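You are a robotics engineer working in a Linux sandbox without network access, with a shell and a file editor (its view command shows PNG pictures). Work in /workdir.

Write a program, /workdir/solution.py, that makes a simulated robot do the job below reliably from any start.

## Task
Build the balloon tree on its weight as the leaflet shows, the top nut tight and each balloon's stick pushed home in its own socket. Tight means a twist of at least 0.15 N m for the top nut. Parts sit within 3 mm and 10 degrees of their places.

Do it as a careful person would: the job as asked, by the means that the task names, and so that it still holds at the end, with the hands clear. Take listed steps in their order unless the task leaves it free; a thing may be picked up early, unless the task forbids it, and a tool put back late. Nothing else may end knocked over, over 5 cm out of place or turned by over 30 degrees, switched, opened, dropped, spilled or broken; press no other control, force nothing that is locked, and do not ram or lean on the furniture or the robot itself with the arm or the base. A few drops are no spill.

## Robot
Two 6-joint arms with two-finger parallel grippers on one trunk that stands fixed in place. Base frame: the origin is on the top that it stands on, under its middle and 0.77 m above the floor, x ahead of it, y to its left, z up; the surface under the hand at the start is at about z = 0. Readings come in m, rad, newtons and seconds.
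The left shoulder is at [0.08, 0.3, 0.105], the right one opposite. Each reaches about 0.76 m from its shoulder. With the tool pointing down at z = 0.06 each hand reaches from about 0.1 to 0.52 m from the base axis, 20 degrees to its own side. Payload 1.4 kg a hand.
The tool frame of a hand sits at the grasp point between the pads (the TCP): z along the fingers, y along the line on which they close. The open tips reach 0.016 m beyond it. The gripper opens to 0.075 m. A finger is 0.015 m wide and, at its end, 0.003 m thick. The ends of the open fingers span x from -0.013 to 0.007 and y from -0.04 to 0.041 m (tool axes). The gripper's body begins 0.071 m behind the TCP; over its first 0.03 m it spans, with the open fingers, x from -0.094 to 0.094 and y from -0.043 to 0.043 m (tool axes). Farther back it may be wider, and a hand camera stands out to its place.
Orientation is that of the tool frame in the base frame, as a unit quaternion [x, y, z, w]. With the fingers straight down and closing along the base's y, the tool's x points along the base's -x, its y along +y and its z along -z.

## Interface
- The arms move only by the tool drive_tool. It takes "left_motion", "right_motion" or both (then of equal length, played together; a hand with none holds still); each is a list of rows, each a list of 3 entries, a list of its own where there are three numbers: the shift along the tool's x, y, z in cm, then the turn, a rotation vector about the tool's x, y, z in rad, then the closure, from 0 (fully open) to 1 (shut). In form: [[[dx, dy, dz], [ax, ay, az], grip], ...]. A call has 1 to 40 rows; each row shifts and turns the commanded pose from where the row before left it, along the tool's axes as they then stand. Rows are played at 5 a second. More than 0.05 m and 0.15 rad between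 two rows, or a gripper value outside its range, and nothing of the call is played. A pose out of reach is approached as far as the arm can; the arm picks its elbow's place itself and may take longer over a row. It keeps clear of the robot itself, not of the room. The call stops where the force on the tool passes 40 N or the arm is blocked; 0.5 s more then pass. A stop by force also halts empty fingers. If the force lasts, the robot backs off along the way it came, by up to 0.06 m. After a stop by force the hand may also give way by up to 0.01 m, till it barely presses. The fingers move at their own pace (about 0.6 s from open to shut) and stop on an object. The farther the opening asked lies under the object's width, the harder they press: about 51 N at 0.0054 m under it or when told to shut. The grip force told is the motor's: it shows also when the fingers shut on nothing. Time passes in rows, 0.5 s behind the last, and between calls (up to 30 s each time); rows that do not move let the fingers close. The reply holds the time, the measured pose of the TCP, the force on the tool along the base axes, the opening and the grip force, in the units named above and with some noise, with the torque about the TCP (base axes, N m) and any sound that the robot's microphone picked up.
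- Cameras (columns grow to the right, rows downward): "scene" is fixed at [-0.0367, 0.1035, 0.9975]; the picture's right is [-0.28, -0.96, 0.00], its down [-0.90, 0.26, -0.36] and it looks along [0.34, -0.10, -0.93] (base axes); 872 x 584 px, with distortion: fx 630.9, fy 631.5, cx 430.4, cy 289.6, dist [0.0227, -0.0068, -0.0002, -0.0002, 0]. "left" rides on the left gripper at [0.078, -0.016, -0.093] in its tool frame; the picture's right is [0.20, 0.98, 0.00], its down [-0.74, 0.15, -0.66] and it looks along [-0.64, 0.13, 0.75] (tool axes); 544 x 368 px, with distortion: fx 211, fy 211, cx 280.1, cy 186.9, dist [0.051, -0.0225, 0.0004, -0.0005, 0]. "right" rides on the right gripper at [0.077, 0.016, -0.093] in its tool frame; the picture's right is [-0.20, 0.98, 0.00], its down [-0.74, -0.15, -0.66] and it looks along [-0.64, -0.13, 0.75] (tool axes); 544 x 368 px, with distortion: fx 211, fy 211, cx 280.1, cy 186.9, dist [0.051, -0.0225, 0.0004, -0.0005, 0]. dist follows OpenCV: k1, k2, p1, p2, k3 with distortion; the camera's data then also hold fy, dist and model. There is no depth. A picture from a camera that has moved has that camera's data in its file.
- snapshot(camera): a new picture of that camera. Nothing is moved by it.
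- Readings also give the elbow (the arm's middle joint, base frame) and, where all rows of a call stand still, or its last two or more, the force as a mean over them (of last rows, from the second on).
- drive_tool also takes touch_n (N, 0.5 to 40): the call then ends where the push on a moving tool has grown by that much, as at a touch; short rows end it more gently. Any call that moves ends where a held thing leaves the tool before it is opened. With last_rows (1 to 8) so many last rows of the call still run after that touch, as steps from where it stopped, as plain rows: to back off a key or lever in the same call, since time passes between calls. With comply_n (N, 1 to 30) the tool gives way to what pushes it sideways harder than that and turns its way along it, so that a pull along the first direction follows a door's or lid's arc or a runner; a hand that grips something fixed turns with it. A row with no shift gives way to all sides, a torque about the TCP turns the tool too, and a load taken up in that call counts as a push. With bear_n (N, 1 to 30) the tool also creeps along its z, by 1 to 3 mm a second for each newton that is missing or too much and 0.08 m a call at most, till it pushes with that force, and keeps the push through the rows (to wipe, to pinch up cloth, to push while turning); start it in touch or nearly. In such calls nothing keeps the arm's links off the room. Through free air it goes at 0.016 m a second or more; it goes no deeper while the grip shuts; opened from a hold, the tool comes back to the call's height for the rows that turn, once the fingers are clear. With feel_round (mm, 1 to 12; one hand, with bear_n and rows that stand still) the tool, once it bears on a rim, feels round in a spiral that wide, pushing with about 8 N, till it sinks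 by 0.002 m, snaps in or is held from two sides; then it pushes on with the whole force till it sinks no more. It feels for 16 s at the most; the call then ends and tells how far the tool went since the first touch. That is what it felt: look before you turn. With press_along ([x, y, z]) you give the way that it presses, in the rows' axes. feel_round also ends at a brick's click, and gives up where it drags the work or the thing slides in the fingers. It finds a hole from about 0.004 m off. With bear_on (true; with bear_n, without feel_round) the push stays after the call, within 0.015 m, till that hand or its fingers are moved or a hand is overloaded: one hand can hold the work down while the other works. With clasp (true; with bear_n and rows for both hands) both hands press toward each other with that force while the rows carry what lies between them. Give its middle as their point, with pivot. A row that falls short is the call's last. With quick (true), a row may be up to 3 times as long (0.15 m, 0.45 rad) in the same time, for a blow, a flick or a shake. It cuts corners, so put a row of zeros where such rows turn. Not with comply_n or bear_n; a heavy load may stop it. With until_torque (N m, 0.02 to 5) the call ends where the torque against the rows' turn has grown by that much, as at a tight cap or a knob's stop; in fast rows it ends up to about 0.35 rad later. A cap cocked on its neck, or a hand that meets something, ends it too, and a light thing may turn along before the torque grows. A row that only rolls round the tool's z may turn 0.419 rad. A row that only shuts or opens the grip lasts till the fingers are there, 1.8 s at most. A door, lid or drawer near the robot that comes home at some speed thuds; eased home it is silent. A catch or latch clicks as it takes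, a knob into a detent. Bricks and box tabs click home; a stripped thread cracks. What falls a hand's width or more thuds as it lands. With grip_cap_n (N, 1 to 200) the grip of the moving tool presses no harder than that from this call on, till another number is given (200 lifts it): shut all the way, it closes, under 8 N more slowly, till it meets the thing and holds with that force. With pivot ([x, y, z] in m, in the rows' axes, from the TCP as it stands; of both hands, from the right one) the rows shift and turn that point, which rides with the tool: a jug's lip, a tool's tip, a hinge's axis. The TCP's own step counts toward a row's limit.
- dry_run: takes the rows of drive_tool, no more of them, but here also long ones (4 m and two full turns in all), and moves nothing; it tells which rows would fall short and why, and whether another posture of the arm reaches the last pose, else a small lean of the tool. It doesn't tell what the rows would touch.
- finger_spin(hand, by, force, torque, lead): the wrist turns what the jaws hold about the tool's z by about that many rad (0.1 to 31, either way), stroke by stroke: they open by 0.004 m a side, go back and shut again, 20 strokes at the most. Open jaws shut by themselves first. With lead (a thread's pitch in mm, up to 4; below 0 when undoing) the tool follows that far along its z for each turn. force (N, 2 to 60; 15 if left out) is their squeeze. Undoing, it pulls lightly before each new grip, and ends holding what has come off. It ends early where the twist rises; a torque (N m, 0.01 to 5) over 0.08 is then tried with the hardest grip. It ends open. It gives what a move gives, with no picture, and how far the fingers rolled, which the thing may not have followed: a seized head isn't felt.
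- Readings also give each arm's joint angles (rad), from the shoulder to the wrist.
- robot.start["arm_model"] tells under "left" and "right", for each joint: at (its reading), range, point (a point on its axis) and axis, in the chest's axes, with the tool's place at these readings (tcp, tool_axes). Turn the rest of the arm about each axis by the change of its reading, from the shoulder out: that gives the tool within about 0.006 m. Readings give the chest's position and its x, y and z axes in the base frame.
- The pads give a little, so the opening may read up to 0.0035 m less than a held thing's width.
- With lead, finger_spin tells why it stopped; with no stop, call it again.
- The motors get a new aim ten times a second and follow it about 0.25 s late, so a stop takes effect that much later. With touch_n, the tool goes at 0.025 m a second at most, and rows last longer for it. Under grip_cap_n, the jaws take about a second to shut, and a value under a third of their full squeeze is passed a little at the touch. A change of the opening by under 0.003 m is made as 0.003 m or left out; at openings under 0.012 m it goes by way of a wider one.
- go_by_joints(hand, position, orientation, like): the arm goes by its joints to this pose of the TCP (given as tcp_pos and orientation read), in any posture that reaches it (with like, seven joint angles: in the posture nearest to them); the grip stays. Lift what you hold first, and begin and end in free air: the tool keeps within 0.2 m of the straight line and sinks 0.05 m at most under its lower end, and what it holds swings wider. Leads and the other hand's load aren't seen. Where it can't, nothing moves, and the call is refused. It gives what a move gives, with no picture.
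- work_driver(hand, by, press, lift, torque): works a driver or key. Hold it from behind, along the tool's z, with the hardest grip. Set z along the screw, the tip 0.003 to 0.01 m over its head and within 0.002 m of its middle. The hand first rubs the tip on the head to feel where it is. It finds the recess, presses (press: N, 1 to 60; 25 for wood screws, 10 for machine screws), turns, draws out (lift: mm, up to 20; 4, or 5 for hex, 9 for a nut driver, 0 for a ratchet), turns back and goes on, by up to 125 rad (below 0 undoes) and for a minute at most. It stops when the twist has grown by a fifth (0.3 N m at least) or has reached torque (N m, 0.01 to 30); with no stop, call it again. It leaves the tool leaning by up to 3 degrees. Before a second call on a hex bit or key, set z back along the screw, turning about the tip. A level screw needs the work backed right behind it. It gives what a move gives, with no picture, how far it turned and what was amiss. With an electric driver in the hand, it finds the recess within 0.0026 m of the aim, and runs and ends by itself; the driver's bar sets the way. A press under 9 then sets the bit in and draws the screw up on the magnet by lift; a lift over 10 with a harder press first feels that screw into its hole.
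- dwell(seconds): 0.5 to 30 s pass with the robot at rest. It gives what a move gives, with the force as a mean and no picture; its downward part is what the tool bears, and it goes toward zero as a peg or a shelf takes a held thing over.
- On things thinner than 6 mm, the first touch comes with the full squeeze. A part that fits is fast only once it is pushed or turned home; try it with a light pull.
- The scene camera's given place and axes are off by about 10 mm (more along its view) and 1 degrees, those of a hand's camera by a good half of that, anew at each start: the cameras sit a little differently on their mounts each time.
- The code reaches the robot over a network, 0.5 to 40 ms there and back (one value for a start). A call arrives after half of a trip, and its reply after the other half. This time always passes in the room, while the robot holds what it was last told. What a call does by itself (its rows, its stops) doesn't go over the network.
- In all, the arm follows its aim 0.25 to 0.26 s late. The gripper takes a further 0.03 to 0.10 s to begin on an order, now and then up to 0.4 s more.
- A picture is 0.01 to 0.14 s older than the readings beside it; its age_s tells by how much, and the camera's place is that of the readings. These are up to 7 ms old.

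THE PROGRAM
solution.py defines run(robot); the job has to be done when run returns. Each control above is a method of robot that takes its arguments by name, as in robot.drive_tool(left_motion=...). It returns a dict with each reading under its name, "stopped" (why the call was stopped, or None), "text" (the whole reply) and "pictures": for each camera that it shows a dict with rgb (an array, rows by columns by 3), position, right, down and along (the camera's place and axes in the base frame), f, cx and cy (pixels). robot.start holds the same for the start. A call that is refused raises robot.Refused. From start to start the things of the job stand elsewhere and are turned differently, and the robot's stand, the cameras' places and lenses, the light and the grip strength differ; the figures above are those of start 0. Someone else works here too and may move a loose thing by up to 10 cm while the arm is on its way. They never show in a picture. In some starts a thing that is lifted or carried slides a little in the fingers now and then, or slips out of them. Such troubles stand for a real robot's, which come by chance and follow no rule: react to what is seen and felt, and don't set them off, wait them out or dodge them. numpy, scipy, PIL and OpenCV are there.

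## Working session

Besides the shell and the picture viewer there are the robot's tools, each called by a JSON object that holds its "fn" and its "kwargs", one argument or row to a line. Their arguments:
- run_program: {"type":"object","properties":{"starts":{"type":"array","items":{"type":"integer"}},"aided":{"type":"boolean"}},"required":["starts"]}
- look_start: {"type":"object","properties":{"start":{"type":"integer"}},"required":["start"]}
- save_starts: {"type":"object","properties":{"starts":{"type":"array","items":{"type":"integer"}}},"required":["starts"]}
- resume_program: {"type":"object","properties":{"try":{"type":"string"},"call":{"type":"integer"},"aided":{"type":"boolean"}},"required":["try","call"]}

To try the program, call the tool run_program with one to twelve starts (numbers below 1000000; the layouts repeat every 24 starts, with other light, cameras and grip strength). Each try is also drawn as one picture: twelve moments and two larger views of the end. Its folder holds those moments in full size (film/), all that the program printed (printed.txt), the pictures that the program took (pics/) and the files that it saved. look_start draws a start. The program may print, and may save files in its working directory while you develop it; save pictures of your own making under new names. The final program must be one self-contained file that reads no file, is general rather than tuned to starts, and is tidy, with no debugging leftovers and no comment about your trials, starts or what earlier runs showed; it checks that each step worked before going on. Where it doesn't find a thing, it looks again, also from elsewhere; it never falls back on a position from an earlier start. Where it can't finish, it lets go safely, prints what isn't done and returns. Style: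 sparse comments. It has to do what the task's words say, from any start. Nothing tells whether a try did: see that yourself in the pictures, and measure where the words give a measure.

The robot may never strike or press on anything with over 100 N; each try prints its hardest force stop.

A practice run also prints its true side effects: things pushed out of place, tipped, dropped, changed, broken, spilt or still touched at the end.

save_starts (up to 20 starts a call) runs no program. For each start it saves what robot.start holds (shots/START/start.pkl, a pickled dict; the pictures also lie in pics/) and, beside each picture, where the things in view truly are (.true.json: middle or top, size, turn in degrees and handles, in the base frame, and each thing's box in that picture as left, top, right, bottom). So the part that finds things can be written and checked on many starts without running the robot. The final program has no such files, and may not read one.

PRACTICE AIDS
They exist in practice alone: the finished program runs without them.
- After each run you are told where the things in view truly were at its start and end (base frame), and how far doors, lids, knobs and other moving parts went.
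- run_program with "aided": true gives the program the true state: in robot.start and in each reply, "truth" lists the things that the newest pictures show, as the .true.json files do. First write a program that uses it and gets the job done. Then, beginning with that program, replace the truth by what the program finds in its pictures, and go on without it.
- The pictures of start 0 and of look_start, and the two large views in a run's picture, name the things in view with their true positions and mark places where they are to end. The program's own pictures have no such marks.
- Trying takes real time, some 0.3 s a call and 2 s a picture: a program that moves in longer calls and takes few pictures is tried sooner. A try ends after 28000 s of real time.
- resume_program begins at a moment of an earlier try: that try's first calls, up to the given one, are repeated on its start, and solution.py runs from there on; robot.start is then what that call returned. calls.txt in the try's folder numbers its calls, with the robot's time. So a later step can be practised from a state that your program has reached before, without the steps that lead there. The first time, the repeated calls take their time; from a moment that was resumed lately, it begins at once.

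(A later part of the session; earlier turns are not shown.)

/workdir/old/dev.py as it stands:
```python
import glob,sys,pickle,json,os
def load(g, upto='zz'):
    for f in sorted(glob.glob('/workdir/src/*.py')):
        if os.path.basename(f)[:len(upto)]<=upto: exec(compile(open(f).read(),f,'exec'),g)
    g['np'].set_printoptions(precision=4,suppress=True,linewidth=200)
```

```bash
cd /workdir && cat x.py && cat lg.py && cat dev.py
```

```text
"""Dev harness: logging wrappers, checkpoints, resume."""
import dev,pickle,os,sys,glob,traceback,resource; from sol import *
import sol
from off import KIND,draw
T0=time.time()
U=np.array([1e3,1e3,1e3,57.3,57.3,57.3])
TROUBLE=[0,5]; WALL=[3300]; LOG=[None]; DEPTH=[0]; PICS=[True]
def say(*a):
    s='  '*DEPTH[0]+' '.join(str(x) for x in a)
    if LOG[0]: LOG[0].write(s+'\n'); LOG[0].flush()
    else: print(s)
dev.print=say
def now(job):
    r=job.robot
    return '#%d t%.0f'%(r.n,next((l[2]['t'] for l in r.log[::-1] if 't' in l[2]),0)) if r is not None and hasattr(r,'log') else ''
def save(job,tag=None):
    r=job.robot
    if r.log and 't' not in r.log[-1][2]: job.call('dwell',seconds=.5)
    job.robot=None; tag=tag or 'ck%04d'%r.n
    job.rng=RNG.bit_generator.state; pickle.dump((r.n,job),open(tag+'.pkl','wb')); job.robot=r
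    if r.log: open('ck.txt','a').write('%s %d %.3f %s\n'%(tag,r.n,r.log[-1][2]['t'],key(r.log[-1][2])))
def key(r): return ','.join('%.3f'%x for h in HANDS for x in r[h+'_tcp_pos'])
def offline(run,tag):
    if isinstance(tag,int): tag='ck%04d'%tag
    return pickle.load(open('/workdir/runs/%s/%s.pkl'%(run,tag),'rb'))[1]
def resumed(robot):
    S=os.getcwd().split('_')[-1]; best=None; k=np.array(key(robot.start).split(','),float)
    for f in sorted(glob.glob('/workdir/runs/*_%s/ck.txt'%S)):
        for l in open(f):
            tag,n,t,kk=l.split(); d=abs(float(t)-robot.start['t'])/100+np.abs(np.array(kk.split(','),float)-k).max()
            if best is None or d<=best[0]: best=d,os.path.dirname(f)+'/'+tag+'.pkl'
    n,job=pickle.load(open(best[1],'rb')); job.robot=dev.Rec(robot,n); RNG.bit_generator.state=job.rng; say('resumed',best); return job
def desc(g):
    z=(inv(g.spot)@g.G)[:3,2]; return '%s/a%d/z%.0f'%(g.name,np.degrees(np.arctan2(z[0],-z[2])),g.spot[2,3]*1e3)
def short(a):
    if isinstance(a,Thing): return a.kind
    if isinstance(a,Place): return '<%s>'%a.name
    if isinstance(a,Grasp): return desc(a)
    if isinstance(a,np.ndarray): return str((a[:3,3]*1e3).round().astype(int)) if a.shape==(4,4) else str(a.round(3)) if a.size<7 else '..'
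    if isinstance(a,(list,tuple)): return '('+' '.join(map(short,a[:7]))+')'
    if isinstance(a,float): return '%.4g'%a
    if isinstance(a,(Shape,Shot)): return '.'
    return str(a)
def true(job,*kinds): return ' | '.join('%s %s y%s t%s'%(KIND[t['name']],[round(c*1e3) for c in t['centre']],t.get('yaw'),t.get('tilt')) for t in job.robot.truth or [] if KIND.get(t['name']) in kinds)
def wrap_method(name,enter=True,after=None):
    cls=next(c for c in Builder.__mro__ if name in vars(c)); f=vars(cls)[name]
    def g(s,*a,**k):
        t0=time.process_time(); head='%s %s'%(name,' '.join(map(short,a)))
        if enter: say(head,now(s))
        DEPTH[0]+=1
        try: r=f(s,*a,**k)
        except Setback as e:
            if not getattr(e,'told',0): e.told=1; say('!! %s (in %s) %s'%(e,name,now(s)))
            raise
        finally: DEPTH[0]-=1
        if after: say(('  -> ' if enter else head+' -> ')+after(s,r,*a),'' if enter else now(s),'cpu%.0f'%(time.process_time()-t0) if time.process_time()-t0>3 else '')
        return r
    setattr(cls,name,g)
def arm(s,h): a=s.arms[h]; return 'gap%.1f F%s'%(a.gap*1e3,a.force.round().astype(int))
def rel(s,h,place,S): return 'rel%s %s'%((untwist(inv(s.site(place)@S)@s.where(s.held(h)))*U).round(1),arm(s,h))
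for n in 'survey stand_weight take hand_over set_down screw_nut recover take_stock tour examine inspect look_over stand_down brace'.split(): wrap_method(n)
wrap_method('put',True,lambda s,r,h,p:'off %s TRUE %s'%((untwist(inv(s.site(p))@s.where(s.placed[p]))*U).round(1),true(s,p.kind,'weight')))
wrap_method('best_stand',False,lambda s,r:'%s yaw %d from %s yaw %d, %s'%(short(r),np.degrees(heading(r[:3,0])),short(s.weight.T),np.degrees(heading(s.weight.T[:3,0])),np.round(max(s.debug[0])[2][::-1],2)))
wrap_method('choose',False,lambda s,r,*a:short(r)+' spin'*s.any_spin+' effort'*(s.tries>20))
wrap_method('locate',False,lambda s,r,b:'%s %s'%(r,short(b.T)))
wrap_method('gather',False,lambda s,r,*a:' '.join('%s%s/t%d'%(t.kind,short(t.T),np.degrees(angle(t.T[:3,2],EZ))) for t in r)+' missing %s'%s.missing())
wrap_method('line_up',False,lambda s,r,h,p,S,c:rel(s,h,p,S))
wrap_method('sink',False,lambda s,r,h,p,S,up,j:'%s %s'%(r,rel(s,h,p,S)))
wrap_method('slide_home',False,lambda s,r,h,p,S,c:'%s %s'%(r,rel(s,h,p,S)))
_ft=Handler.fetch
def fetch(s,h,t,g,T):
    _ft(s,h,t,g,T); say('fetched block %d/%.2f board %d/%.2f'%(s.block.seen,s.block.agreement,s.board.seen,s.board.agreement))
Handler.fetch=fetch
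wrap_method('grip',False,lambda s,r,h,t,*a:arm(s,h))
wrap_method('tighten',False,lambda s,r,h,idle:'%s Mz %s'%(r,[l[2][h+'_wrist_torque'][2] for l in s.robot.log[-12:]]))
wrap_method('turn_nut',False,lambda s,r,*a:'%.2f'%r)
_cl=Handler.check_load
def check_load(s,h,*a):
    t=s.held(h); T=t.T
    try: _cl(s,h,*a)
    finally: say('load',t.kind,'moved',(untwist(t.T@inv(T))*U).round(1),arm(s,h))
Handler.check_load=check_load
_study=Watcher.study
def study(s,shots,things):
    lost=_study(s,shots,things); shown=list(dict.fromkeys([*things,*s.tree(),*lost]))
    if shots and shots[0].camera!='scene' or lost:
        say('look #%d %s:'%(s.robot.n,'+'.join(x.camera[0] for x in shots)),' '.join('%s %d/%.2f%s'%(t.kind,t.seen,t.agreement,'!'*(t in lost)) for t in shown if t.seen and (t in things or t in lost or t is s.weight or t.agreement<.15 and t.seen>40)))
    for x in shots if PICS[0] and len(shots)<5 else []:
        if x.camera=='scene' and not lost: continue
        es=[]; B=s.bodies(HANDS)+[(t.shape,s.where(t)) for t in s.world.things if t.parent in HANDS]
        for t in shown:
            T=s.where(t); e=Edges(x,t.shape,T,x.bodies+[b for b in B if norm(b[1]-T).max()>1e-9])
            if e.count>2: e.place(T); e.search(np.full(e.count,1.5)); es.append(e)
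        cv2.imwrite('look_%s.jpg'%x.n,draw(x,es,2 if x.camera!='scene' else 1.25))
    return lost
Watcher.study=study
_snap=Rig.snap
def snap(s,c):
    x=_snap(s,c); x.n='%d%s'%(s.robot.n,c[0])
    pickle.dump((x.n,c,x.stance,x.f,x.centre,x.k,x.gain,cv2.imencode('.png',x.rgb,[cv2.IMWRITE_PNG_COMPRESSION,1])[1]),open('raw_%s.pkl'%x.n,'wb')); return x
def raw(run,n):
    n,c,st,f,ce,k,gain,png=pickle.load(open('/workdir/runs/%s/raw_%s.pkl'%(run,n),'rb'))
    x=Shot(c,dict(rgb=cv2.imdecode(png,1),f=f[0],fy=f[1],cx=ce[0],cy=ce[1],dist=k,along=EZ,right=EX,position=0*EZ),st); x.gain,x.n=gain,n; return x
_play=Rig.play
def play(s,h,aims,**o):
    a=s.arms[h]; q0,a0,w0,n0=a.q,a.aim,a.way,s.robot.n; r=_play(s,h,aims,**o)
    pickle.dump(dict(n=s.robot.n,n0=n0,h=h,q0=q0,a0=a0,w0=w0,aims=np.array(aims),q=a.q,F=a.force,M=r[h+'_wrist_torque'],gap=a.gap,t=r['t'],by=[f.name for f in traceback.extract_stack(limit=9) if 'sol.py' in f.filename][::-1],truth=r.get('truth') if len(aims)>999 else None),open('moves.pkl','ab')); return r
Rig.play=play
def moves(run):
    f=open('/workdir/runs/%s/moves.pkl'%run,'rb'); out=[]
    while True:
        try: out.append(pickle.load(f))
        except EOFError: return out
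Rig.snap=snap
_adv=Builder.advance
def advance(s):
    save(s); say('== ck',now(s),'cpu %.0f wall %.0f'%(time.process_time(),time.time()-T0))
    if time.time()-T0>WALL[0]: raise RuntimeError('out of wall time')
    return _adv(s)
Builder.advance=advance
_rec=Builder.recover
def recover(s):
    TROUBLE[0]+=1
    if TROUBLE[0]>TROUBLE[1]: raise RuntimeError('too many setbacks')
    s.in_trouble=True; save(s); s.in_trouble=False; say('== ck (trouble)',now(s)); return _rec(s)
Builder.recover=recover
def shot_of(run,n,cam):
    import json; f='/workdir/runs/%s/pics/%03d_%s'%(run,n,cam); p=json.load(open(f+'.json')); p['rgb']=cv2.imread(f+'.png')[...,::-1]; return p
def full(robot,steps=None):
    LOG[0]=open('log.txt','w'); job=None
    try:
        if robot.start['t']>0: job=resumed(robot)
        else: job=Builder(dev.Rec(robot)); job.survey()
        if steps: steps(job)
        else:
            if getattr(job,'in_trouble',False): job.recover()
            job.build(); job.stand_down()
        print('undone',job.undone(),now(job),'cpu %.0f'%time.process_time(),'rss %d'%(resource.getrusage(0).ru_maxrss/1024))
    except Exception:
        print(''.join(traceback.format_exc().splitlines(True)[-3:])); say(traceback.format_exc())
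        if job: save(job,'crash')
import sys,re
run=sys.argv[1]; a=int(sys.argv[2]) if len(sys.argv)>2 else 0; b=int(sys.argv[3]) if len(sys.argv)>3 else 99999; level=int(sys.argv[4]) if len(sys.argv)>4 else 1
n=0; out=[]
for l in open('/workdir/runs/%s/log.txt'%run):
    m=re.search(r'#(\d+)',l); n=int(m.group(1)) if m else n
    if not a<=n<=b: continue
    k=l.split()[0] if l.split() else ''
    if level<3 and k=='look' and '!' not in l: continue
    if level<2 and k in('load','slide_home','find_weight','recover','turn_nut','grip','==','choose','line_up','sink','gather','examine') and not('False' in l and k in('sink',)) and not (k=='choose' and ('-> None' in l or 'spin' in l)): continue
    if level<2 and k=='->' and 'False' in l: continue
    l=l.rstrip().replace('[0 0 0] ','').replace('(left right) ','').replace('  ',' ')
    l=re.sub(r'choose \(.*?\) \(.*?\) -> ','choose ',l); l=re.sub(r' t\d+ ?$','',l); l=re.sub(r'(sink|line_up|slide_home) \w+ <.*?>',r'\1',l); l=re.sub(r' +',' ',l)
    print(l[:int(sys.argv[5]) if len(sys.argv)>5 else 170])
import glob,sys,pickle,json,os,copyreg,importlib
def source():
    return ''.join(open(f).read() for f in sorted(glob.glob('/workdir/src/*.py')))
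def build():
    s=source()
    if not os.path.exists('/workdir/sol.py') or open('/workdir/sol.py').read()!=s:
        tmp='/workdir/sol.%d.tmp'%os.getpid(); open(tmp,'w').write(s); os.replace(tmp,'/workdir/sol.py')
build()
import sol
sol.np.set_printoptions(precision=4,suppress=True,linewidth=200)
NAMED={**sol.SHAPES,'FINGER':sol.FINGER,'PALM':sol.PALM,**{'L%d'%k:s for k,s in enumerate(sol.LINKS)}}
def named(k): return NAMED[k]
def _red(s):
    for k,v in NAMED.items():
        if v is s: return named,(k,)
    return object.__reduce_ex__(s,2)
copyreg.pickle(sol.Shape,_red)
def place_no(k): return sol.PLACES[k]
copyreg.pickle(sol.Place,lambda p:(place_no,(sol.PLACES.index(p),)))
def load(g,upto=None): g.update({k:v for k,v in vars(sol).items() if not k.startswith('__')})
STD=('tcp_pos','orientation','ft_force','wrist_torque','finger_gap','grip_force','joint angles','elbow','mean force','chest','joints allow')
def odd(text): return [l for l in text.split('\n') if l.strip() and not l.startswith('t:') and not any(k in l.split(':')[0] for k in STD)]
class Rec:
    """Wraps the robot and logs every call."""
    def __init__(s,robot,n=0): s.robot,s.start,s.Refused,s.log,s.n,s.truth=robot,robot.start,robot.Refused,[],n,robot.start.get('truth')
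    def __getattr__(s,name):
        if name.startswith('__'): raise AttributeError(name)
        def call(**kw):
            s.n+=1
            r=getattr(s.robot,name)(**kw)
            s.log.append((name,kw,{k:v for k,v in r.items() if k!='pictures'})); s.truth=r.get('truth') or s.truth
            if name not in('snapshot','dry_run') and (odd(r['text']) or r.get('stopped')): print('  #%d %s: %s | %s'%(s.n,name,r.get('stopped'),' / '.join(odd(r['text']))[:400]))
            return r
        return call
```

```bash
cd /workdir && cat src/a_geom.py src/b0_paint.py src/b1_shape.py src/c_models.py
```

```text
import time
from itertools import islice

import cv2
import numpy as np
from scipy import ndimage, optimize
from scipy.spatial import ConvexHull
from scipy.spatial.transform import Rotation

PI = np.pi
EX, EY, EZ = np.eye(3)


# ---------------------------------------------------------------- geometry

def unit(v):
    v = np.asarray(v, float)
    return v / np.maximum(np.linalg.norm(v, axis=-1, keepdims=True), 1e-12)


def norm(v):
    return np.linalg.norm(v, axis=-1)


def wrap(a, period=2 * PI):
    return (a + period / 2) % period - period / 2


def axis_turn(k, a):
    a = np.asarray(a, float)
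    R = np.zeros(a.shape + (3, 3))
    i, j = (k + 1) % 3, (k + 2) % 3
    R[..., k, k] = 1
    R[..., i, i] = R[..., j, j] = np.cos(a)
    R[..., j, i] = np.sin(a)
    R[..., i, j] = -R[..., j, i]
    return R


def rx(a):
    return axis_turn(0, a)


def ry(a):
    return axis_turn(1, a)


def rz(a):
    return axis_turn(2, a)


def rexp(v):
    return cv2.Rodrigues(np.asarray(v, float).reshape(3, 1))[0]


def rlog(R):
    return Rotation.from_matrix(R).as_rotvec()


def pose(R=None, p=(0, 0, 0)):
    R = np.eye(3) if R is None else np.asarray(R, float)
    p = np.asarray(p, float)
    T = np.zeros(np.broadcast_shapes(R.shape[:-2], p.shape[:-1]) + (4, 4))
    T[..., :3, :3], T[..., :3, 3], T[..., 3, 3] = R, p, 1
    return T


def inv(T):
    Rt = np.swapaxes(T[..., :3, :3], -1, -2)
    return pose(Rt, -(Rt @ T[..., :3, 3:])[..., 0])


def apply(T, P):
    return np.asarray(P, float) @ np.swapaxes(T[..., :3, :3], -1, -2) + (
        T[..., None, :3, 3] if T.ndim > 2 else T[:3, 3])


def shifted(T, d):
    return pose(None, d) @ T


def twist(x):
    return pose(rexp(x[3:]), x[:3])


def untwist(T):
    return np.r_[T[:3, 3], rlog(T[:3, :3])]


def frame(z, x):
    z = unit(z)
    y = unit(np.cross(z, x))
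    return np.stack([np.cross(y, z), y, np.broadcast_to(z, y.shape)], -1)


def swing(a, b):
    """The shortest rotation that takes direction a to direction b."""
    n = np.cross(unit(a), unit(b))
    return rexp(unit(n) * np.arctan2(norm(n), unit(a) @ unit(b)))


def angle(a, b):
    return np.arccos(np.clip(np.sum(unit(a) * unit(b), -1), -1, 1))


def heading(v):
    return np.arctan2(v[..., 1], v[..., 0])


def blend(A, B, s):
    w = rlog(A[:3, :3].T @ B[:3, :3])
    return pose(A[:3, :3] @ rexp(w * s), A[:3, 3] + s * (B[:3, 3] - A[:3, 3]))


# ---------------------------------------------------------------- arm kinematics

BASE = np.array([0.06, -0.3, 0.105])
UPPER, FOREARM, WRIST = 0.264, np.array([-0.06, 0, 0.245]), 0.074
TCP = np.array([0.044, 0, 0.1663])
Q_LOW = np.array([-2.583, -1.536, 0.035, -1.536, 0.035, -2.059])
Q_HIGH = np.array([3.019, 2.059, 3.054, 1.536, 3.107, 2.059])
MIRROR = np.diag([1., -1, 1, 1])


def mirrored(hand, T):
    return MIRROR @ T @ MIRROR if hand == 'left' else T


def links(hand, q):
    """Frames of the six links; the last one is the tool's."""
    q = np.asarray(q, float)
    R1 = rz(q[..., 0])
    R2 = R1 @ ry(q[..., 1])
    R3 = R2 @ ry(q[..., 2])
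    R4 = R3 @ ry(q[..., 3])
    R5 = R4 @ rx(q[..., 4] - PI / 2)
    R6 = R5 @ rz(q[..., 5])
    p2 = BASE + 0.02 * R1[..., 0]
    p3 = p2 + UPPER * R2[..., 2]
    p4 = p3 + R3 @ FOREARM
    p5 = p4 + WRIST * R4[..., 2]
    chain = zip((R1, R2, R3, R4, R5, R6), (BASE, p2, p3, p4, p5, p5 + R6 @ TCP))
    return [mirrored(hand, pose(R, p)) for R, p in chain]


def fk(hand, q):
    return links(hand, q)[5]


def ik(hand, T):
    """Joint angles for tool poses, and whether these lie within the arm's length."""
    T = mirrored(hand, T)
    R = T[..., :3, :3]
    w = T[..., :3, 3] - R @ TCP - BASE
    q1 = heading(w)
    L = rz(-q1) @ R
    side = -np.arcsin(np.clip(L[..., 1, 2], -1, 1))
    pitch = wrap(np.arctan2(L[..., 0, 2], L[..., 2, 2]) - 2) + 2
    M = rx(-side) @ ry(-pitch) @ L
    q6 = np.arctan2(M[..., 1, 0], M[..., 0, 0])
    r = np.hypot(w[..., 0], w[..., 1]) - 0.02 - WRIST * np.sin(pitch)
    z = w[..., 2] - WRIST * np.cos(pitch)
    fore = norm(FOREARM)
    c = (r * r + z * z - UPPER ** 2 - fore ** 2) / (2 * UPPER * fore)
    bend = np.arccos(np.clip(c, -1, 1))
    q2 = np.arctan2(r, z) - np.arctan2(fore * np.sin(bend), UPPER + fore * np.cos(bend))
    q3 = bend + np.arctan2(-FOREARM[0], FOREARM[2])
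    q = np.stack([q1, q2, q3, pitch - q2 - q3, side + PI / 2, q6], -1)
    return q, np.abs(c) < 1


def jacobian(hand, q):
    """Shift and turn of the tool (base axes) for each joint."""
    T = fk(hand, np.vstack([q, q + 1e-5 * np.eye(6)]))
    turn = Rotation.from_matrix(T[1:, :3, :3] @ T[0, :3, :3].T).as_rotvec()
    return np.hstack([T[1:, :3, 3] - T[0, :3, 3], turn]).T / 1e-5


# ---------------------------------------------------------------- colours

PAINTS = ['wood', 'grey', 'navy', 'white', 'gold', 'red', 'rose', 'pink', 'purple', 'teal', 'any']
BOARD_TINT = np.array([0.98, 1, 1.07])


def paint_table():
    """For each paint, how well each of 32 x 32 x 32 colours suits it."""
    c = (np.indices((32, 32, 32)).reshape(3, -1).T + 0.5) / 32
    h, s, v = cv2.cvtColor(c[None].astype(np.float32), cv2.COLOR_RGB2HSV)[0].T

    def band(x, lo, hi=9, soft=0.1):
        return np.clip((x - lo) / soft + 0.5, 0, 1) * np.clip((hi - x) / soft + 0.5, 0, 1)

    def hue(lo, hi):
        return band(wrap(h - (lo + hi) / 2, 360), (lo - hi) / 2, (hi - lo) / 2, 7)

    gold = hue(14, 66) * band(s, 0.74 - 0.035 * np.clip(h - 39, 0, 12)) * band(v, 0.05)
    warm = hue(10, 70) * band(s, 0.07, 0.36, 0.08)
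    return np.stack([
        hue(16, 48) * band(s, 0.24) * band(v, 0.25) * (1 - gold),
        band(s * v, -1, 0.1, 0.04) * band(s, -1, 0.45, 0.3) * band(v, -1, 0.56) * (1 - 0.6 * warm * band(v, 0.27)),
        hue(208, 258) * band(s, 0.28) * band(v, -1, 0.62) + 0.4 * band(v, -1, 0.1, 0.05),
        band(s, -1, 0.25) * band(v, 0.53) + 0.7 * warm * band(v, 0.24, 0.53),
        gold,
        hue(350, 370) * band(s, 0.8 - 0.4 * v, 9, 0.15),
        hue(322, 358) * band(s, 0.13, 0.66),
        hue(324, 370) * band(s, 0.15) * band(v, 0.25),
        hue(256, 324) * band(s, 0.25) + 0.6 * hue(324, 340) * band(s, 0.6),
        hue(140, 202) * band(s, 0.3),
        np.full_like(h, 0.5)]).clip(0, 1).astype(np.float32)


PAINT_TABLE = paint_table()
PAINT = dict(zip(PAINTS, PAINT_TABLE))
GROUND = np.minimum(PAINT['wood'] + PAINT['grey'] + PAINT['navy'], 1)


def colour_code(rgb):
    c = np.clip(rgb * 32, 0, 31).astype(np.int16)
    return c[..., 0] * 1024 + c[..., 1] * 32 + c[..., 2]


# ---------------------------------------------------------------- solid models

FAR, CELL = 0.075, 0.003


def circle(radius, z, n=24):
    a = (np.arange(n) + 0.5) * 2 * PI / n
    return np.c_[radius * np.cos(a), radius * np.sin(a), np.full(n, z)]


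def drum(r0, z0, r1, z1, n=24):
    return np.vstack([circle(r0, z0, n), circle(r1, z1, n)])


def brick(x, y, z):
    return np.array([[a, b, c] for a in x for b in y for c in z], float)


def square(half, z):
    return circle(half * np.sqrt(2), z, 4)


def spread_out(points, n):
    chosen, far = [], norm(points - points.mean(0))
    for _ in range(min(n, len(points))):
        chosen.append(points[far.argmax()])
        far = np.minimum(far if len(chosen) > 1 else 9, norm(points - chosen[-1]))
    return chosen


class Shape:
    """A union of convex solids, with sample points on every edge that a picture can show."""

    def __init__(self, step):
        self.step, self.solids, self.rows, self.probes = step, [], [], []

    def edge(self, a, b, n1, n2, sharp, paint, slop):
        length = norm(b - a)
        n = max(1, int(round(length / self.step)))
        for s in (np.arange(n) + 0.5) / n:
            self.rows.append(np.r_[a + s * (b - a), (b - a) / length, n1, n2,
                                   sharp, PAINTS.index(paint), slop, length / n])

    def probe(self, points, normal, paint):
        """Points at which a picture should show the paint."""
        self.probes += [np.r_[p, normal, PAINTS.index(paint)] for p in points]
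        return self

    def solid(self, points, paint=None, slop=1e-4, creases=True, at=np.eye(4), probes=12):
        points = apply(at, points)
        hull = ConvexHull(points)
        planes = hull.equations[np.unique(hull.equations.round(5), axis=0, return_index=True)[1]]
        corners = points[hull.vertices]
        middle = (corners.min(0) + corners.max(0)) / 2
        self.solids.append((planes, middle, norm(corners - middle).max(), corners))
        for p in spread_out(corners, probes if paint else 0):
            inward = unit(corners.mean(0) - p)
            self.probe([p + inward * (0.002 + 2 * slop)], -inward, paint)
        for i, others in enumerate(hull.neighbors if paint else []):
            for k, j in enumerate(others):
                n1, n2 = hull.equations[i, :3], hull.equations[j, :3]
                if j > i and n1 @ n2 < 0.99999:
                    a, b = points[np.delete(hull.simplices[i], k)]
                    self.edge(a, b, n1, n2, creases and n1 @ n2 < 0.6, paint, slop)
        return self

    def outline(self, points, normal, paint, closed=True, slop=1e-4, at=np.eye(4)):
        """A hole's rim or a printed line; the paint lies to the right, seen against the normal."""
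        points, normal = apply(at, points), at[:3, :3] @ normal
        ends = np.roll(points, -1, 0) if closed else points[1:]
        for a, b in zip(points, ends):
            self.edge(a, b, normal, normal, 2, paint, slop)
        return self

    def done(self, fold=1):
        """fold: how many times the shape repeats round its z axis (0 if it is round)."""
        self.fold, self.probes, self.field = fold, np.array(self.probes), None
        rows = np.array(self.rows).reshape(-1, 16)
        touched = sum((rows[:, :3] @ s[0][:, :3].T + s[0][:, 3]).max(1) < 1e-5 for s in self.solids)
        rows = rows[touched < 2]
        self.P, self.T, self.N1, self.N2 = (rows[:, k:k + 3] for k in (0, 3, 6, 9))
        self.sharp, self.paint = rows[:, 12].astype(int), rows[:, 13].astype(int)
        self.slop, self.length = rows[:, 14], rows[:, 15]
        self.corners = np.vstack([s[3] for s in self.solids])
        self.middle = (self.corners.min(0) + self.corners.max(0)) / 2
        self.radius = norm(self.corners - self.middle).max()
        self.low, self.high = self.corners.min(0) - FAR, self.corners.max(0) + FAR
        return self

    def contour(self, eye):
        """Edge samples that face the eye, and for each the side on which its paint lies."""
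        to_eye = unit(eye - self.P)
        f1, f2 = np.sum(self.N1 * to_eye, 1), np.sum(self.N2 * to_eye, 1)
        rim = (f1 > 0) != (f2 > 0)
        crease = (self.sharp > 0) & (np.minimum(f1, f2) > 0.12)
        i = np.flatnonzero(rim | crease)
        outward = np.where(self.sharp[i, None] == 2, np.cross(self.N1[i], self.T[i]),
                           self.N1[i] + self.N2[i])
        return i, outward, rim[i] | (self.sharp[i] == 2)

    def hides(self, eye, P, grow=-2e-4):
        """Whether the lines from the eye to the points pass through the shape."""
        hit = np.zeros(len(P), bool)
        D = P - eye
        DD = np.sum(D * D, 1)

        def passing(middle, radius):
            s = np.clip(D @ (middle - eye) / DD, 0, 1)
            return norm(eye + s[:, None] * D - middle) < radius + max(grow, 0)

        if not passing(self.middle, self.radius).any():
            return hit
        for planes, middle, radius, _ in self.solids:
            i = np.flatnonzero(passing(middle, radius) & ~hit)
            if len(i):
                height = planes[:, :3] @ eye + planes[:, 3] - grow
                rate = D[i] @ planes[:, :3].T
                s = -height / np.where(np.abs(rate) < 1e-12, 1e-12, rate)
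                enter = np.where(rate < 0, s, 0).max(1)
                leave = np.where(rate >= 0, s, 1).min(1)
                hit[i] = np.maximum(enter, 0) < np.minimum(leave, 1)
        return hit

    def depth(self, P):
        return np.min([(P @ planes[:, :3].T + planes[:, 3]).max(-1) for planes, *_ in self.solids], 0)

    def distance(self, P):
        """Distance of points from the shape: hardly ever too large, and cut off at FAR."""
        d = np.full(len(P), FAR)
        near = np.flatnonzero(((P > self.low) & (P < self.high)).all(1))
        if sum(len(s[0]) for s in self.solids) < 45:
            d[near] = self.depth(P[near])
        elif len(near):
            if self.field is None:
                axes = [np.arange(a, b + CELL, CELL) for a, b in zip(self.low, self.high)]
                self.field = np.array([self.depth(sheet) for sheet in np.stack(np.meshgrid(*axes, indexing='ij'), -1)])
            d[near] = ndimage.map_coordinates(self.field, (P[near] - self.low).T / CELL, order=1, mode='nearest')
        return np.minimum(d, FAR)


def ring_probes(shape, x, y):
    for s in np.linspace(-0.9, 0.9, 6):
        for k in (1, -1):
            shape.probe([[k * (x + 0.02), s * y, 0], [s * x, k * (y + 0.02), 0]], EZ, 'wood')


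def slab_shape(x, y, z):
    s = Shape(0.008).solid(brick((-x, x), (-y, y), (0, z)), 'grey', probes=0)
    s.probe(brick(np.linspace(-1, 1, 6) * (x - 0.008), np.linspace(-1, 1, 6) * (y - 0.008), [z]), EZ, 'grey')
    ring_probes(s, x, y)
    return s.done(2)


def leaflet_shape():
    side = ((-0.0965, 0), (0.054, 0.265), (0.057, 0.265), (-0.0935, 0))
    s = Shape(0.008).solid([[x, y, z] for x in (-0.21, 0.21) for y, z in side], 'white', 1e-3, False, probes=0)
    s.solid([[x, y, z] for x in (-0.2, 0.2) for y, z in ((-0.09, 0), (0.0965, 0), (0.056, 0.26))])
    for x in np.linspace(-0.2, 0.2, 9):
        s.probe([[x, -0.0965 + 0.568 * z, z] for z in (0.006, 0.02, 0.06)], -EY, 'white')
        s.probe([[x, -0.105, 0], [x, -0.125, 0]], EZ, 'wood')
    s.probe(brick((-0.24, -0.222, 0.222, 0.24), (-0.09, -0.07), [0]), EZ, 'wood')
    return s.done(1)


DECK, SHOULDER, ROD_TOP = 0.035, 0.116, 0.1276
BOW_HOLE = np.array([0, -0.048, DECK])


def weight_shape():
    s = Shape(0.005).solid(brick((-0.065, 0.065), (-0.07, 0.07), (0, DECK)), 'navy', probes=0)
    for x, side in ((0.0438, 1), (0.0565, -1), (-0.0438, -1), (-0.0565, 1)):
        s.outline([[x, -side * 0.07, DECK], [x, side * 0.07, DECK]], EZ, 'gold', False)
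    rows = np.linspace(-0.062, 0.062, 7)
    s.probe(brick((-0.034, -0.015, 0.015, 0.034), rows, [DECK]), EZ, 'navy')
    s.probe(brick((-0.05, 0.05), rows, [DECK]), EZ, 'gold')
    ring_probes(s, 0.065, 0.07)
    s.step = 0.002
    s.outline(circle(0.0035, 0, 12)[::-1] + BOW_HOLE, EZ, 'any')
    s.solid(np.vstack([square(0.0049, DECK - 0.001), square(0.0049, SHOULDER)]), 'any', probes=0)
    return s.solid(drum(0.004, SHOULDER - 0.001, 0.004, ROD_TOP, 12), 'any', 3e-4, probes=0).done(1)


SLEEVE, HUB, NUT = 0.0233, 0.0177, 0.034


def sleeve_shape():
    s = Shape(0.002).solid(drum(0.011, -SLEEVE / 2, 0.011, SLEEVE / 2), 'gold', probes=24)
    for turn in (0, PI):
        s.outline(circle(0.0075, SLEEVE / 2), EZ, 'gold', at=pose(rx(turn)))
    return s.done(0)


def socket_poses(azimuths, tilt, radius, z):
    return [pose(rz(np.radians(a))) @ pose(ry(np.radians(tilt)), [radius, 0, z]) for a in azimuths]


SOCKETS = {'hub4': socket_poses((45, 135, 225, 315), 50, 0.03175, 0.0216),
           'hub2': socket_poses((0, 180), 32, 0.0314, 0.0208)}


def hub_shape(sockets):
    s = Shape(0.002).solid(drum(0.014, 0, 0.014, HUB), 'white')
    s.outline(square(0.00515, HUB), EZ, 'white')
    s.outline(square(0.00515, 0), EZ, 'white', at=pose(rx(PI)))
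    for at in sockets:
        s.solid(drum(0.0071, -0.021, 0.0071, 0, 16), 'white', at=at, probes=10)
        s.outline(circle(0.0033, 0, 12), EZ, 'white', at=at)
    return s.done(len(sockets))


def nut_shape():
    s = Shape(0.002).solid(drum(0.0127, -NUT / 2, 0.0127, NUT / 2), 'rose', 2e-4, probes=24)
    s.outline(circle(0.0032, NUT / 2, 12), EZ, 'rose')
    return s.outline(circle(0.0042, NUT / 2, 12), EZ, 'rose', at=pose(rx(PI))).done(0)


PEG = 0.0125


def bow_shape():
    s = Shape(0.002).solid(np.vstack([square(0.014, 0), square(0.014, 0.0015)]), 'white', probes=0)
    s.probe(square(0.0115, 0), -EZ, 'white')
    s.solid(drum(0.003, -PEG, 0.003, 0.001, 12), 'white', probes=0).probe([[0, 0, -0.011], [0, 0, -0.006]], -EZ, 'white')
    rings = ((0.015, 0.002), (0.02, 0.005), (0.019, 0.01), (0.0145, 0.019), (0.0065, 0.026))
    return s.solid(np.vstack([circle(r, z, 16) for r, z in rings]), 'red', 15e-4, False, probes=30).done(4)


HEART = np.array([[0, 69], [13, 80], [36, 103], [40.5, 112], [41, 124], [34, 133], [21, 138.5], [7, 134], [0, 122]]) / 1000
BELLY = {'pink': 0.108, 'purple': 0.108, 'teal': 0.105, 'star': 0.093}
STICK = 0.0525


def inflated(seam, apex):
    rings = [np.insert(apex + (np.array(seam) - apex) * np.cos(a), 1, 0.016 * np.sin(a), axis=1)
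             for a in np.radians([0, 30, -30, 60, -60, 85, -85])]
    return np.vstack(rings)


def balloon_shape(kind):
    s = Shape(0.002)
    s.solid(np.vstack([circle(0.0018, 0, 12), drum(0.003, 0.001, 0.003, STICK + 0.001, 12)]), 'white', 1e-4, False, probes=0)
    s.solid(np.vstack([circle(0.003, STICK, 12), drum(0.008, 0.061, 0.008, 0.07, 12)]), 'white', 3e-4, False, probes=0)
    s.probe(brick([0], [0], np.linspace(0.024, 0.064, 14)), 0 * EZ, 'white')
    s.step, apex = 0.004, np.array([0, BELLY[kind]])
    if kind == 'teal':
        lobes = [circle(0.04, 0, 20)[:, :2] + apex]
    elif kind == 'star':
        a = np.arange(10) * PI / 5
        rim = np.c_[np.sin(a), np.cos(a)] * np.tile([0.0415, 0.0258], 5)[:, None] + apex
        lobes = [[rim[k - 1], rim[k], rim[k + 1], apex] for k in range(0, 10, 2)]
    else:
        lobes = [HEART, HEART * [-1, 1]]
    for seam in lobes:
        s.solid(inflated(seam, apex), 'gold' if kind == 'star' else kind, 1e-3, False, probes=40 // len(lobes))
    return s.done(2)


def finger_shape():
    """The finger on the tool's +y side, with its pad in the plane y = 0."""
    cuts = [np.array([[xp, 0, z], [xp, yp, z], [xm, 0, z], [xm, ym, z]]) / 1000 for z, xp, yp, xm, ym in (
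        (15, 6, 2.8, -4.4, 2.8), (12, 6.8, 2.8, -7.6, 3), (-3, 6.8, 4.8, -20, 4), (-22, 6.8, 10.5, -33, 5),
        (-46, 6.8, 21, -50, 8), (-63, 13, 24, -80, 12))]
    s = Shape(0.003)
    for k in range(5):
        s.solid(np.vstack(cuts[k:k + 2]), 'grey' if k < 4 else None, 15e-5, False)
    return s.done()


def limb(*solids):
    s = Shape(1)
    for points in solids:
        s.solid(points)
    return s.done()


def axle(radius, half, centre=(0, 0, 0)):
    return apply(pose(rx(PI / 2), centre), drum(radius, -half, radius, half, 8))


BALLOONS = tuple(BELLY)
SHAPES = {'weight': weight_shape(), 'block': slab_shape(0.115, 0.125, 0.022), 'board': slab_shape(0.085, 0.115, 0.018),
          'leaflet': leaflet_shape(), 'sleeve': sleeve_shape(), 'nut': nut_shape(), 'bow': bow_shape(),
          **{kind: hub_shape(at) for kind, at in SOCKETS.items()}, **{kind: balloon_shape(kind) for kind in BALLOONS}}
FINGER = finger_shape()
PALM = limb(brick((-0.094, 0.012), (-0.048, 0.048), (-0.09, -0.063)))
LINKS = [limb(drum(0.05, -0.105, 0.05, -0.04, 8), axle(0.042, 0.05, (0.02, 0, 0))),
         limb(brick((-0.03, 0.03), (-0.036, 0.036), (0, 0.264)), axle(0.04, 0.048, (0, 0, 0.264))),
         limb(brick((-0.09, 0.03), (-0.048, 0.048), (-0.03, 0.06)), brick((-0.087, -0.033), (-0.03, 0.03), (0.05, 0.245))),
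         limb(axle(0.032, 0.036), brick((-0.092, -0.03), (-0.031, 0.031), (0, 0.105))),
         limb(drum(0.032, -0.03, 0.032, 0.04, 8)),
         limb(drum(0.032, -0.13, 0.032, -0.08, 8) - [0.044, 0, 0], brick((-0.02, 0.1), (-0.022, 0.022), (-0.135, -0.09)))]
```

```bash
cd /workdir && cat src/d_sight.py src/e_world.py
```

```text
# ---------------------------------------------------------------- pictures

HANDS = ('left', 'right')


def camera_pose(picture):
    return pose(frame(picture['along'], picture['right']), picture['position'])


class Shot:
    """One picture; C is the camera's pose and bodies are the (shape, pose) pairs of the robot."""

    def __init__(self, camera, picture, stance):
        self.camera, self.stance = camera, stance
        self.rgb = np.ascontiguousarray(picture['rgb'][..., :3], np.uint8)
        self.gain, self.codes = np.float32([1, 1, 1]) / 255, None
        self.f = np.array([picture['f'], picture.get('fy', picture['f'])])
        self.centre = np.array([picture['cx'], picture['cy']])
        self.k = np.array(picture.get('dist', np.zeros(5)), float)
        self.size = np.array(self.rgb.shape[1::-1])
        self.C, self.bodies = camera_pose(picture), []
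        self.slack = np.zeros(12)

    def project(self, P):
        """Pixels, depths and whether the points lie within the picture."""
        Q = (P - self.C[:3, 3]) @ self.C[:3, :3]
        depth = np.maximum(Q[..., 2], 1e-4)
        x, y = Q[..., 0] / depth, Q[..., 1] / depth
        r2 = x * x + y * y
        r = np.minimum(r2, 2.8)
        k1, k2, p1, p2, k3 = self.k
        scale = 1 + r * (k1 + r * (k2 + r * k3))
        uv = np.stack([x * scale + 2 * p1 * x * y + p2 * (r + 2 * x * x),
                       y * scale + 2 * p2 * x * y + p1 * (r + 2 * y * y)], -1) * self.f + self.centre
        return uv, depth, (depth > 0.015) & (r2 < 2.8) & ((uv > 2) & (uv < self.size - 3)).all(-1)

    def colours(self, uv):
        flat = np.clip(uv, -9, 9999).reshape(-1, 2).astype(np.float32)
        rows = np.zeros((len(flat) // 1024 + 1, 1024, 2), np.float32)
        rows.reshape(-1, 2)[:len(flat)] = flat
        out = cv2.remap(self.rgb, rows, None, cv2.INTER_LINEAR, borderMode=cv2.BORDER_REPLICATE)
        return out.reshape(-1, 3)[:len(flat)].reshape(uv.shape[:-1] + (3,)) * self.gain

    def blank(self, bodies, afresh=False):
        """Mark the pixels that the bodies cover as telling nothing."""
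        if afresh or self.codes is None:
            self.codes = colour_code(self.rgb * self.gain)
            bodies = self.bodies + bodies
        for shape, T in bodies:
            for *_, corners in shape.solids:
                uv, depth, _ = self.project(apply(T, corners))
                if depth.min() > 0.01:
                    hull = cv2.convexHull(np.clip(uv, -5000, 5000).round().astype(np.int32))
                    cv2.fillConvexPoly(self.codes, hull, -1)
                    cv2.polylines(self.codes, [hull], True, -1, 3)

    def look_up(self, P):
        """Colour codes at the points; -1 where they can't be seen."""
        uv, _, inside = self.project(P)
        u, v = np.moveaxis((uv * inside[..., None] + 0.5).astype(np.int32), -1, 0)
        return np.where(inside, self.codes[v, u], -1)

    def hidden(self, P, bodies):
        out = np.zeros(len(P), bool)
        for shape, T in bodies:
            R, p = T[:3, :3], T[:3, 3]
            i = np.flatnonzero(~out)
            out[i] = shape.hides((self.C[:3, 3] - p) @ R, (P[i] - p) @ R)
        return out

    def in_front(self, shape, T, bodies):
        """Those bodies that might hide part of the shape."""
        if not bodies:
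            return []
        eye = self.C[:3, 3]
        to = apply(T, shape.middle) - eye
        others = np.array([apply(B, s.middle) for s, B in bodies]) - eye
        radii = np.array([s.radius for s, _ in bodies])
        spread = np.arcsin(np.minimum(radii / norm(others), 1)) + np.arcsin(min(shape.radius / norm(to), 1))
        near = ((angle(others, to) < spread) | (norm(others) < radii)) & (norm(others) - radii < norm(to) + shape.radius)
        return [b for b, k in zip(bodies, near) if k]


class Edges:
    """The visible edges of one shape in one shot, and where the picture has them."""

    def __init__(self, shot, shape, T, bodies, spacing=2.5):
        self.shot, self.shape = shot, shape
        eye = (shot.C[:3, 3] - T[:3, 3]) @ T[:3, :3]
        i, outward, rim = shape.contour(eye)
        P = apply(T, shape.P[i])
        uv, depth, inside = shot.project(P)
        along = shot.project(P + shape.T[i] @ T[:3, :3].T * 1e-4)[0] - uv
        pixels = norm(along) * 1e4 * shape.length[i]
        keep = inside & (np.diff(np.r_[0, np.cumsum(np.minimum(pixels / spacing, 1)) // 1]) > 0)
        keep[keep] = ~shape.hides(eye, shape.P[i[keep]])
        keep[keep] = ~shot.hidden(P[keep], shot.in_front(shape, T, bodies))
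        self.i, self.rim = i[keep], rim[keep]
        aside = shot.project(P[keep] + outward[keep] @ T[:3, :3].T * 1e-4)[0] - uv[keep]
        self.side = np.sign(along[keep, 0] * aside[:, 1] - along[keep, 1] * aside[:, 0] + 1e-12)
        self.count = len(self.i)

    def place(self, T):
        """Project the samples; W tells how far each moves across its edge for a twist of the shape."""
        shot, shape = self.shot, self.shape
        P = apply(T, shape.P[self.i])
        moved, depth, _ = shot.project(P + 1e-5 * np.vstack([np.zeros(3), np.eye(3)])[:, None])
        self.uv, self.scale = moved[0], shot.f[0] / depth[0]
        J = (moved[1:] - moved[0]) * 1e5
        along = unit(np.einsum('nk,knc->nc', shape.T[self.i] @ T[:3, :3].T, J))
        self.normal = np.c_[-along[:, 1], along[:, 0]] * self.side[:, None]
        g = np.einsum('knc,nc->nk', J, self.normal)
        self.W = np.hstack([g, np.cross(P, g)])
        arms = P - np.average(P, 0, shape.slop[self.i] ** 2)
        self.bent = np.cross(arms, g) / np.sqrt(np.average(norm(arms) ** 2, 0, shape.slop[self.i] ** 2) + 1e-6)

    def search(self, reach):
        """Look across each edge, up to reach pixels, for the step in colour that suits it best."""
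        shape, n = self.shape, self.count
        reach = np.clip(reach + 2 * shape.slop[self.i] * self.scale, 2, 40)
        step = np.maximum(reach / 16, 0.5)
        half = int(np.ceil((reach / step).max())) + 6
        t = np.arange(-half, half + 1) * step[:, None]
        line = self.uv[:, None] + t[..., None] * self.normal[:, None]
        beside = self.normal[:, None, ::-1] * [0.9, -0.9]
        rgb = self.shot.colours(np.stack([line - beside, line, line + beside])).mean(0)
        paint = PAINT_TABLE[shape.paint[self.i, None], colour_code(rgb)]
        slope = np.sqrt(np.sum((rgb[:, 2:] - rgb[:, :-2]) ** 2, -1))
        slope = (slope[:, :-2] + 2 * slope[:, 1:-1] + slope[:, 2:]) / 4
        a, b, c = slope[:, 3:-5], slope[:, 4:-4], slope[:, 5:-3]
        sums = np.cumsum(np.c_[np.zeros(n), paint], 1)
        mean = (sums[:, 4:] - sums[:, :-4]) / 4
        inner, outer = mean[:, :-9], mean[:, 9:]
        suits = np.where(self.rim[:, None], (0.15 + inner) * (1.1 - 0.7 * outer), 0.1 + 0.4 * (inner + outer))
        t = t[:, 6:-6]
        score = ((b >= a) & (b > c)) * b * b / (b * b + 0.05 ** 2) * suits * np.exp(-2 * (t / reach[:, None]) ** 2)
        score[np.abs(t) > reach[:, None]] = 0
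        k = (np.arange(n), score.argmax(1))
        a, b, c = a[k], b[k], c[k]
        self.r = t[k] + step * np.clip((a - c) / np.minimum(2 * (a - 2 * b + c), -1e-9), -0.5, 0.5)
        self.strength = b * b / (b * b + 0.05 ** 2) * np.minimum(suits[k] / 0.5, 1) * (score[k] > 0)
        self.trust = self.strength * score[k] / (score.sum(1) + 1e-9)
        self.sigma = np.sqrt(0.45 ** 2 + (shape.slop[self.i] * self.scale) ** 2 + (0.1 * reach) ** 2)

    def equations(self, wobble=8e-5):
        """Normal equations for a twist of the shape, allowing for bloom and for model error."""
        w = self.trust / self.sigma ** 2 / (1 + (self.r / (1.5 * self.sigma)) ** 2) ** 1.5
        w *= min(1, (60 / max(self.trust.sum(), 1)) ** 0.5) * 0.6
        slop = np.maximum(0.8 * self.shape.slop[self.i, None], wobble)
        J = np.c_[self.W, self.rim * (0.3 + 0.3 * self.shape.slop[self.i] * self.scale), self.W[:, :3] * slop, self.bent * slop]
        H, b = J.T @ (J * w[:, None]), J.T @ (w * self.r)
        K = H[:6, 6:] @ np.linalg.inv(H[6:, 6:] + np.eye(7))
        return H[:6, :6] - K @ H[6:, :6], b[:6] - K @ b[6:]

    def agreement(self):
        """The share of the edges that the picture bears out."""
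        return np.sum(self.strength * np.exp(-0.25 * (self.r / self.sigma) ** 2)) / max(self.count, 1)


def adjoint(T):
    """Maps a twist in the axes of T to a twist about the base's origin."""
    R, p = T[:3, :3], T[:3, 3]
    return np.block([[R, np.cross(p, R.T).T], [np.zeros((3, 3)), R]])


# ---------------------------------------------------------------- estimate of robot and things

LINK_MASS = ((0, (0, 0, 0)), (1.3, (0, 0, 0.14)), (1.0, (-0.055, 0, 0.125)), (0.45, (-0.05, 0, 0.05)),
             (0.35, (0, 0, 0.005)), (0.65, (-0.035, 0, -0.08)))
JOINT_AXIS = (2, 1, 1, 1, 0, 2)
FLEX = np.array([0.0006, 0.0014, 0.005, 0.014, 0.013])
BACKLASH = np.array([0.0036, 0.0006, 0.0005, 0.0007, 0.0017, 0.002])


def joint_twists(hand, frames):
    axes = np.array([F[:3, k] for F, k in zip(frames, JOINT_AXIS)])
    if hand == 'left':
        axes *= np.array([-1, 1, 1, 1, -1, -1])[:, None]
    points = np.array([F[:3, 3] for F in frames[:5] + frames[4:5]])
    return np.vstack([np.cross(points, axes).T, axes.T])


def gravity_torque(hand, q):
    frames = links(hand, q)
    loads = [np.r_[0, 0, -9.81 * m, np.cross(apply(F, c), [0, 0, -9.81 * m])] for F, (m, c) in zip(frames, LINK_MASS)]
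    return np.sum(np.cumsum(loads[::-1], 0)[::-1] * joint_twists(hand, frames).T, 1)


def finger_poses(tool, gap):
    return [tool @ side @ pose(None, [0, gap / 2, 0]) for side in (np.eye(4), MIRROR)]


class Stance:
    """One arm's readings: joint angles, the way each joint last went, and the opening."""

    def __init__(self, hand, q, way, gap):
        self.q, self.way, self.gap = np.array(q), np.array(way), gap
        self.terms = np.hstack([np.eye(6), np.eye(6), np.diag(gravity_torque(hand, q))[:, 1:], -np.diag(way)])


class Thing:
    def __init__(self, kind, T, at):
        self.kind, self.shape, self.T, self.at = kind, SHAPES[kind], T, at
        self.parent, self.seen, self.agreement, self.sure = None, 0, 0, False


class World:
    """A Gaussian estimate of the arms' errors, the cameras' places and the things' poses."""

    DRIFT = 0.001
    PLAY = 0.0006

    def __init__(self, start):
        self.cov, self.things = np.zeros((0, 0)), []
        self.mount, self.mount_at, self.error, self.error_at, self.foot, self.foot_at = {}, {}, {}, {}, {}, {}
        for hand in HANDS:
            tool = pose(Rotation.from_quat(start[hand + '_orientation']).as_matrix(), start[hand + '_tcp_pos'])
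            self.mount[hand] = inv(tool) @ camera_pose(start['pictures'][hand])
            self.mount_at[hand] = self.grow([0.0045] * 3 + [0.007] * 3)
            self.error[hand] = np.r_[np.zeros(12), FLEX, BACKLASH]
            self.error_at[hand] = self.grow(np.r_[[0.022] * 6, [0] * 6, 0.7 * FLEX, 0.4 * BACKLASH])
            self.foot[hand] = links(hand, np.zeros(6))[0] @ pose(ry(-0.019))
            self.foot_at[hand] = self.grow([0.008, 0.004, 0.003, 0.005, 0.012, 0.002])
        self.mount['scene'] = camera_pose(start['pictures']['scene'])
        self.mount_at['scene'] = self.grow([0.01, 0.01, 0.02] + [0.02] * 3)

    def grow(self, sigma):
        n = len(self.cov)
        self.cov = np.pad(self.cov, (0, len(sigma)))
        self.cov[n:, n:] = np.diag(np.square(sigma))
        return slice(n, len(self.cov))

    def add(self, kind, T, sigma):
        self.things.append(Thing(kind, T, self.grow(sigma)))
        return self.things[-1]

    def reset(self, thing, parent, T, cov):
        """Forget what was known of the thing's pose."""
        thing.parent, thing.T = parent, T
        self.cov[thing.at, :] = self.cov[:, thing.at] = 0
        self.cov[thing.at, thing.at] = cov

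    def loosen(self, thing, cov):
        self.cov[thing.at, thing.at] += cov

    def wander(self, hand, distance):
        """The part of an arm's error that no model catches changes as the posture does."""
        keep, at = np.exp(-distance ** 2), np.arange(6, 12) + self.error_at[hand].start
        self.error[hand][6:12] *= keep
        self.cov[at] *= keep
        self.cov[:, at] *= keep
        self.cov[at, at] += self.DRIFT ** 2 * (1 - keep ** 2)

    def stand(self, hand):
        """Takes poses from the arm's own frame to where they truly are."""
        return self.foot[hand] @ mirrored(hand, pose(None, -BASE))

    def true_q(self, hand, stance):
        return stance.q + stance.terms @ self.error[hand]

    def frames(self, stances, slack=np.zeros(12)):
        """Link frames of both arms, and how the tools move with the unknowns (the last 12 are play)."""
        out = {None: ([np.eye(4)], np.zeros((6, len(self.cov) + 12)))}
        for k, hand in enumerate(HANDS):
            frames = list(self.stand(hand) @ links(hand, self.true_q(hand, stances[hand]) + slack[6 * k:6 * k + 6]))
            A = np.zeros((6, len(self.cov) + 12))
            A[:, self.foot_at[hand]] = adjoint(self.foot[hand])
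            J = joint_twists(hand, frames)
            A[:, self.error_at[hand]] = J @ stances[hand].terms
            A[:, len(self.cov) + 6 * k:][:, :6] = J
            out[hand] = frames, A
        return out

    def locate(self, thing, frames):
        if isinstance(thing.parent, Thing):
            P, A = self.locate(thing.parent, frames)
        else:
            P, A = frames[thing.parent][0][-1], frames[thing.parent][1]
        T, A = P @ thing.T, A.copy()
        A[:, thing.at] += adjoint(T)
        return T, A

    def attach(self, thing, parent, stances):
        """Let the thing ride on a hand or on another thing from now on (None: it stays put)."""
        frames, n = self.frames(stances), len(self.cov)
        T, before = self.locate(thing, frames)
        thing.parent, thing.T = parent, np.eye(4)
        thing.T = inv(self.locate(thing, frames)[0]) @ T
        F = np.eye(n)
        F[thing.at] += (adjoint(inv(T)) @ (before - self.locate(thing, frames)[1]))[:, :n]
        self.cov = F @ self.cov @ F.T

    def aim(self, shot):
        frames = self.frames(shot.stance, shot.slack)
        (*_, tool), A = frames[shot.camera if shot.camera in HANDS else None]
        shot.C, A = tool @ self.mount[shot.camera], A.copy()
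        A[:, self.mount_at[shot.camera]] += adjoint(shot.C)
        shot.bodies, shot.fingers = [], []
        for hand in HANDS:
            arm = frames[hand][0]
            pads = finger_poses(arm[5], shot.stance[hand].gap)
            shot.bodies += [(FINGER, T) for T in pads] + [(PALM, arm[5])]
            shot.bodies += list(zip(LINKS, arm))[:5 if hand == shot.camera else 6]
            if hand == shot.camera:
                shot.fingers = pads
        return frames, A

    def memo(self):
        return self.cov.copy(), dict(self.mount), dict(self.error), dict(self.foot), [thing.T for thing in self.things]

    def recall(self, memo):
        self.cov, self.mount, self.error, self.foot = (part.copy() for part in memo[:4])
        for thing, T in zip(self.things, memo[4]):
            thing.T = T

    def nudge(self, dx):
        for camera, at in self.mount_at.items():
            self.mount[camera] = self.mount[camera] @ twist(dx[at])
        for hand, at in self.error_at.items():
            self.error[hand] = self.error[hand] + dx[at]
            self.foot[hand] = self.foot[hand] @ twist(dx[self.foot_at[hand]])
        for thing in self.things:
            thing.T = thing.T @ twist(dx[thing.at])

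    def absorb(self, shots, things, play=PLAY, rounds=7, fingers=False, reach=36):
        """Fit the estimate to the edges of the things in the shots."""
        n = len(self.cov)
        x, cov, play_cov = np.zeros(n), self.cov, np.eye(12) * play ** 2
        edges, first = {}, {}
        for shot in shots:
            shot.slack = np.zeros(12)
        for turn in range(rounds):
            H, b, backs = np.zeros((n, n)), np.zeros(n), []
            for shot in shots:
                frames, camera = self.aim(shot)
                placed = {thing: self.locate(thing, frames) for thing in self.things}
                targets = [(thing, thing.shape) + placed[thing] for thing in things]
                if fingers:
                    targets += [(k, FINGER, T, frames[shot.camera][1]) for k, T in enumerate(shot.fingers)]
                Hs, bs = np.zeros((n + 12, n + 12)), np.zeros(n + 12)
                for key, shape, T, A in targets:
                    if turn % 3 == 0:
                        bodies = shot.bodies + [(other.shape, at[0]) for other, at in placed.items()]
                        edges[shot, key] = Edges(shot, shape, T, [body for body in bodies if body[1] is not T])
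                    e = edges[shot, key]
                    if e.count < 6:
                        continue
                    A = A - camera
                    e.place(T)
                    if (shot, key) not in first:
                        first[shot, key] = A[:, :n] @ self.cov @ A[:, :n].T + A[:, n:] @ play_cov @ A[:, n:].T
                    spread = np.sqrt(np.sum(e.W @ first[shot, key] * e.W, 1))
                    e.search(1.5 + np.minimum(3 * spread, reach) * max(0, 1 - turn / (rounds - 1.5)) ** 2)
                    H6, b6 = e.equations()
                    Hs += A.T @ H6 @ A
                    bs += A.T @ b6
                K = np.linalg.inv(Hs[n:, n:] + np.eye(12) / play ** 2)
                rest = bs[n:] - shot.slack / play ** 2
                H += Hs[:n, :n] - Hs[:n, n:] @ K @ Hs[n:, :n]
                b += bs[:n] - Hs[:n, n:] @ K @ rest
                backs.append((K @ rest, K @ Hs[n:, :n]))
            cov = np.linalg.solve(np.eye(n) + self.cov @ H, self.cov)
            dx = cov @ (b + H @ x) - x
            x += dx
            self.nudge(dx)
            for shot, (own, linked) in zip(shots, backs):
                shot.slack = shot.slack + own - linked @ dx
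        self.cov = (cov + cov.T) / 2
        for shot in shots:
            self.aim(shot)
        return {key: e for key, e in edges.items() if e.count >= 6}
```

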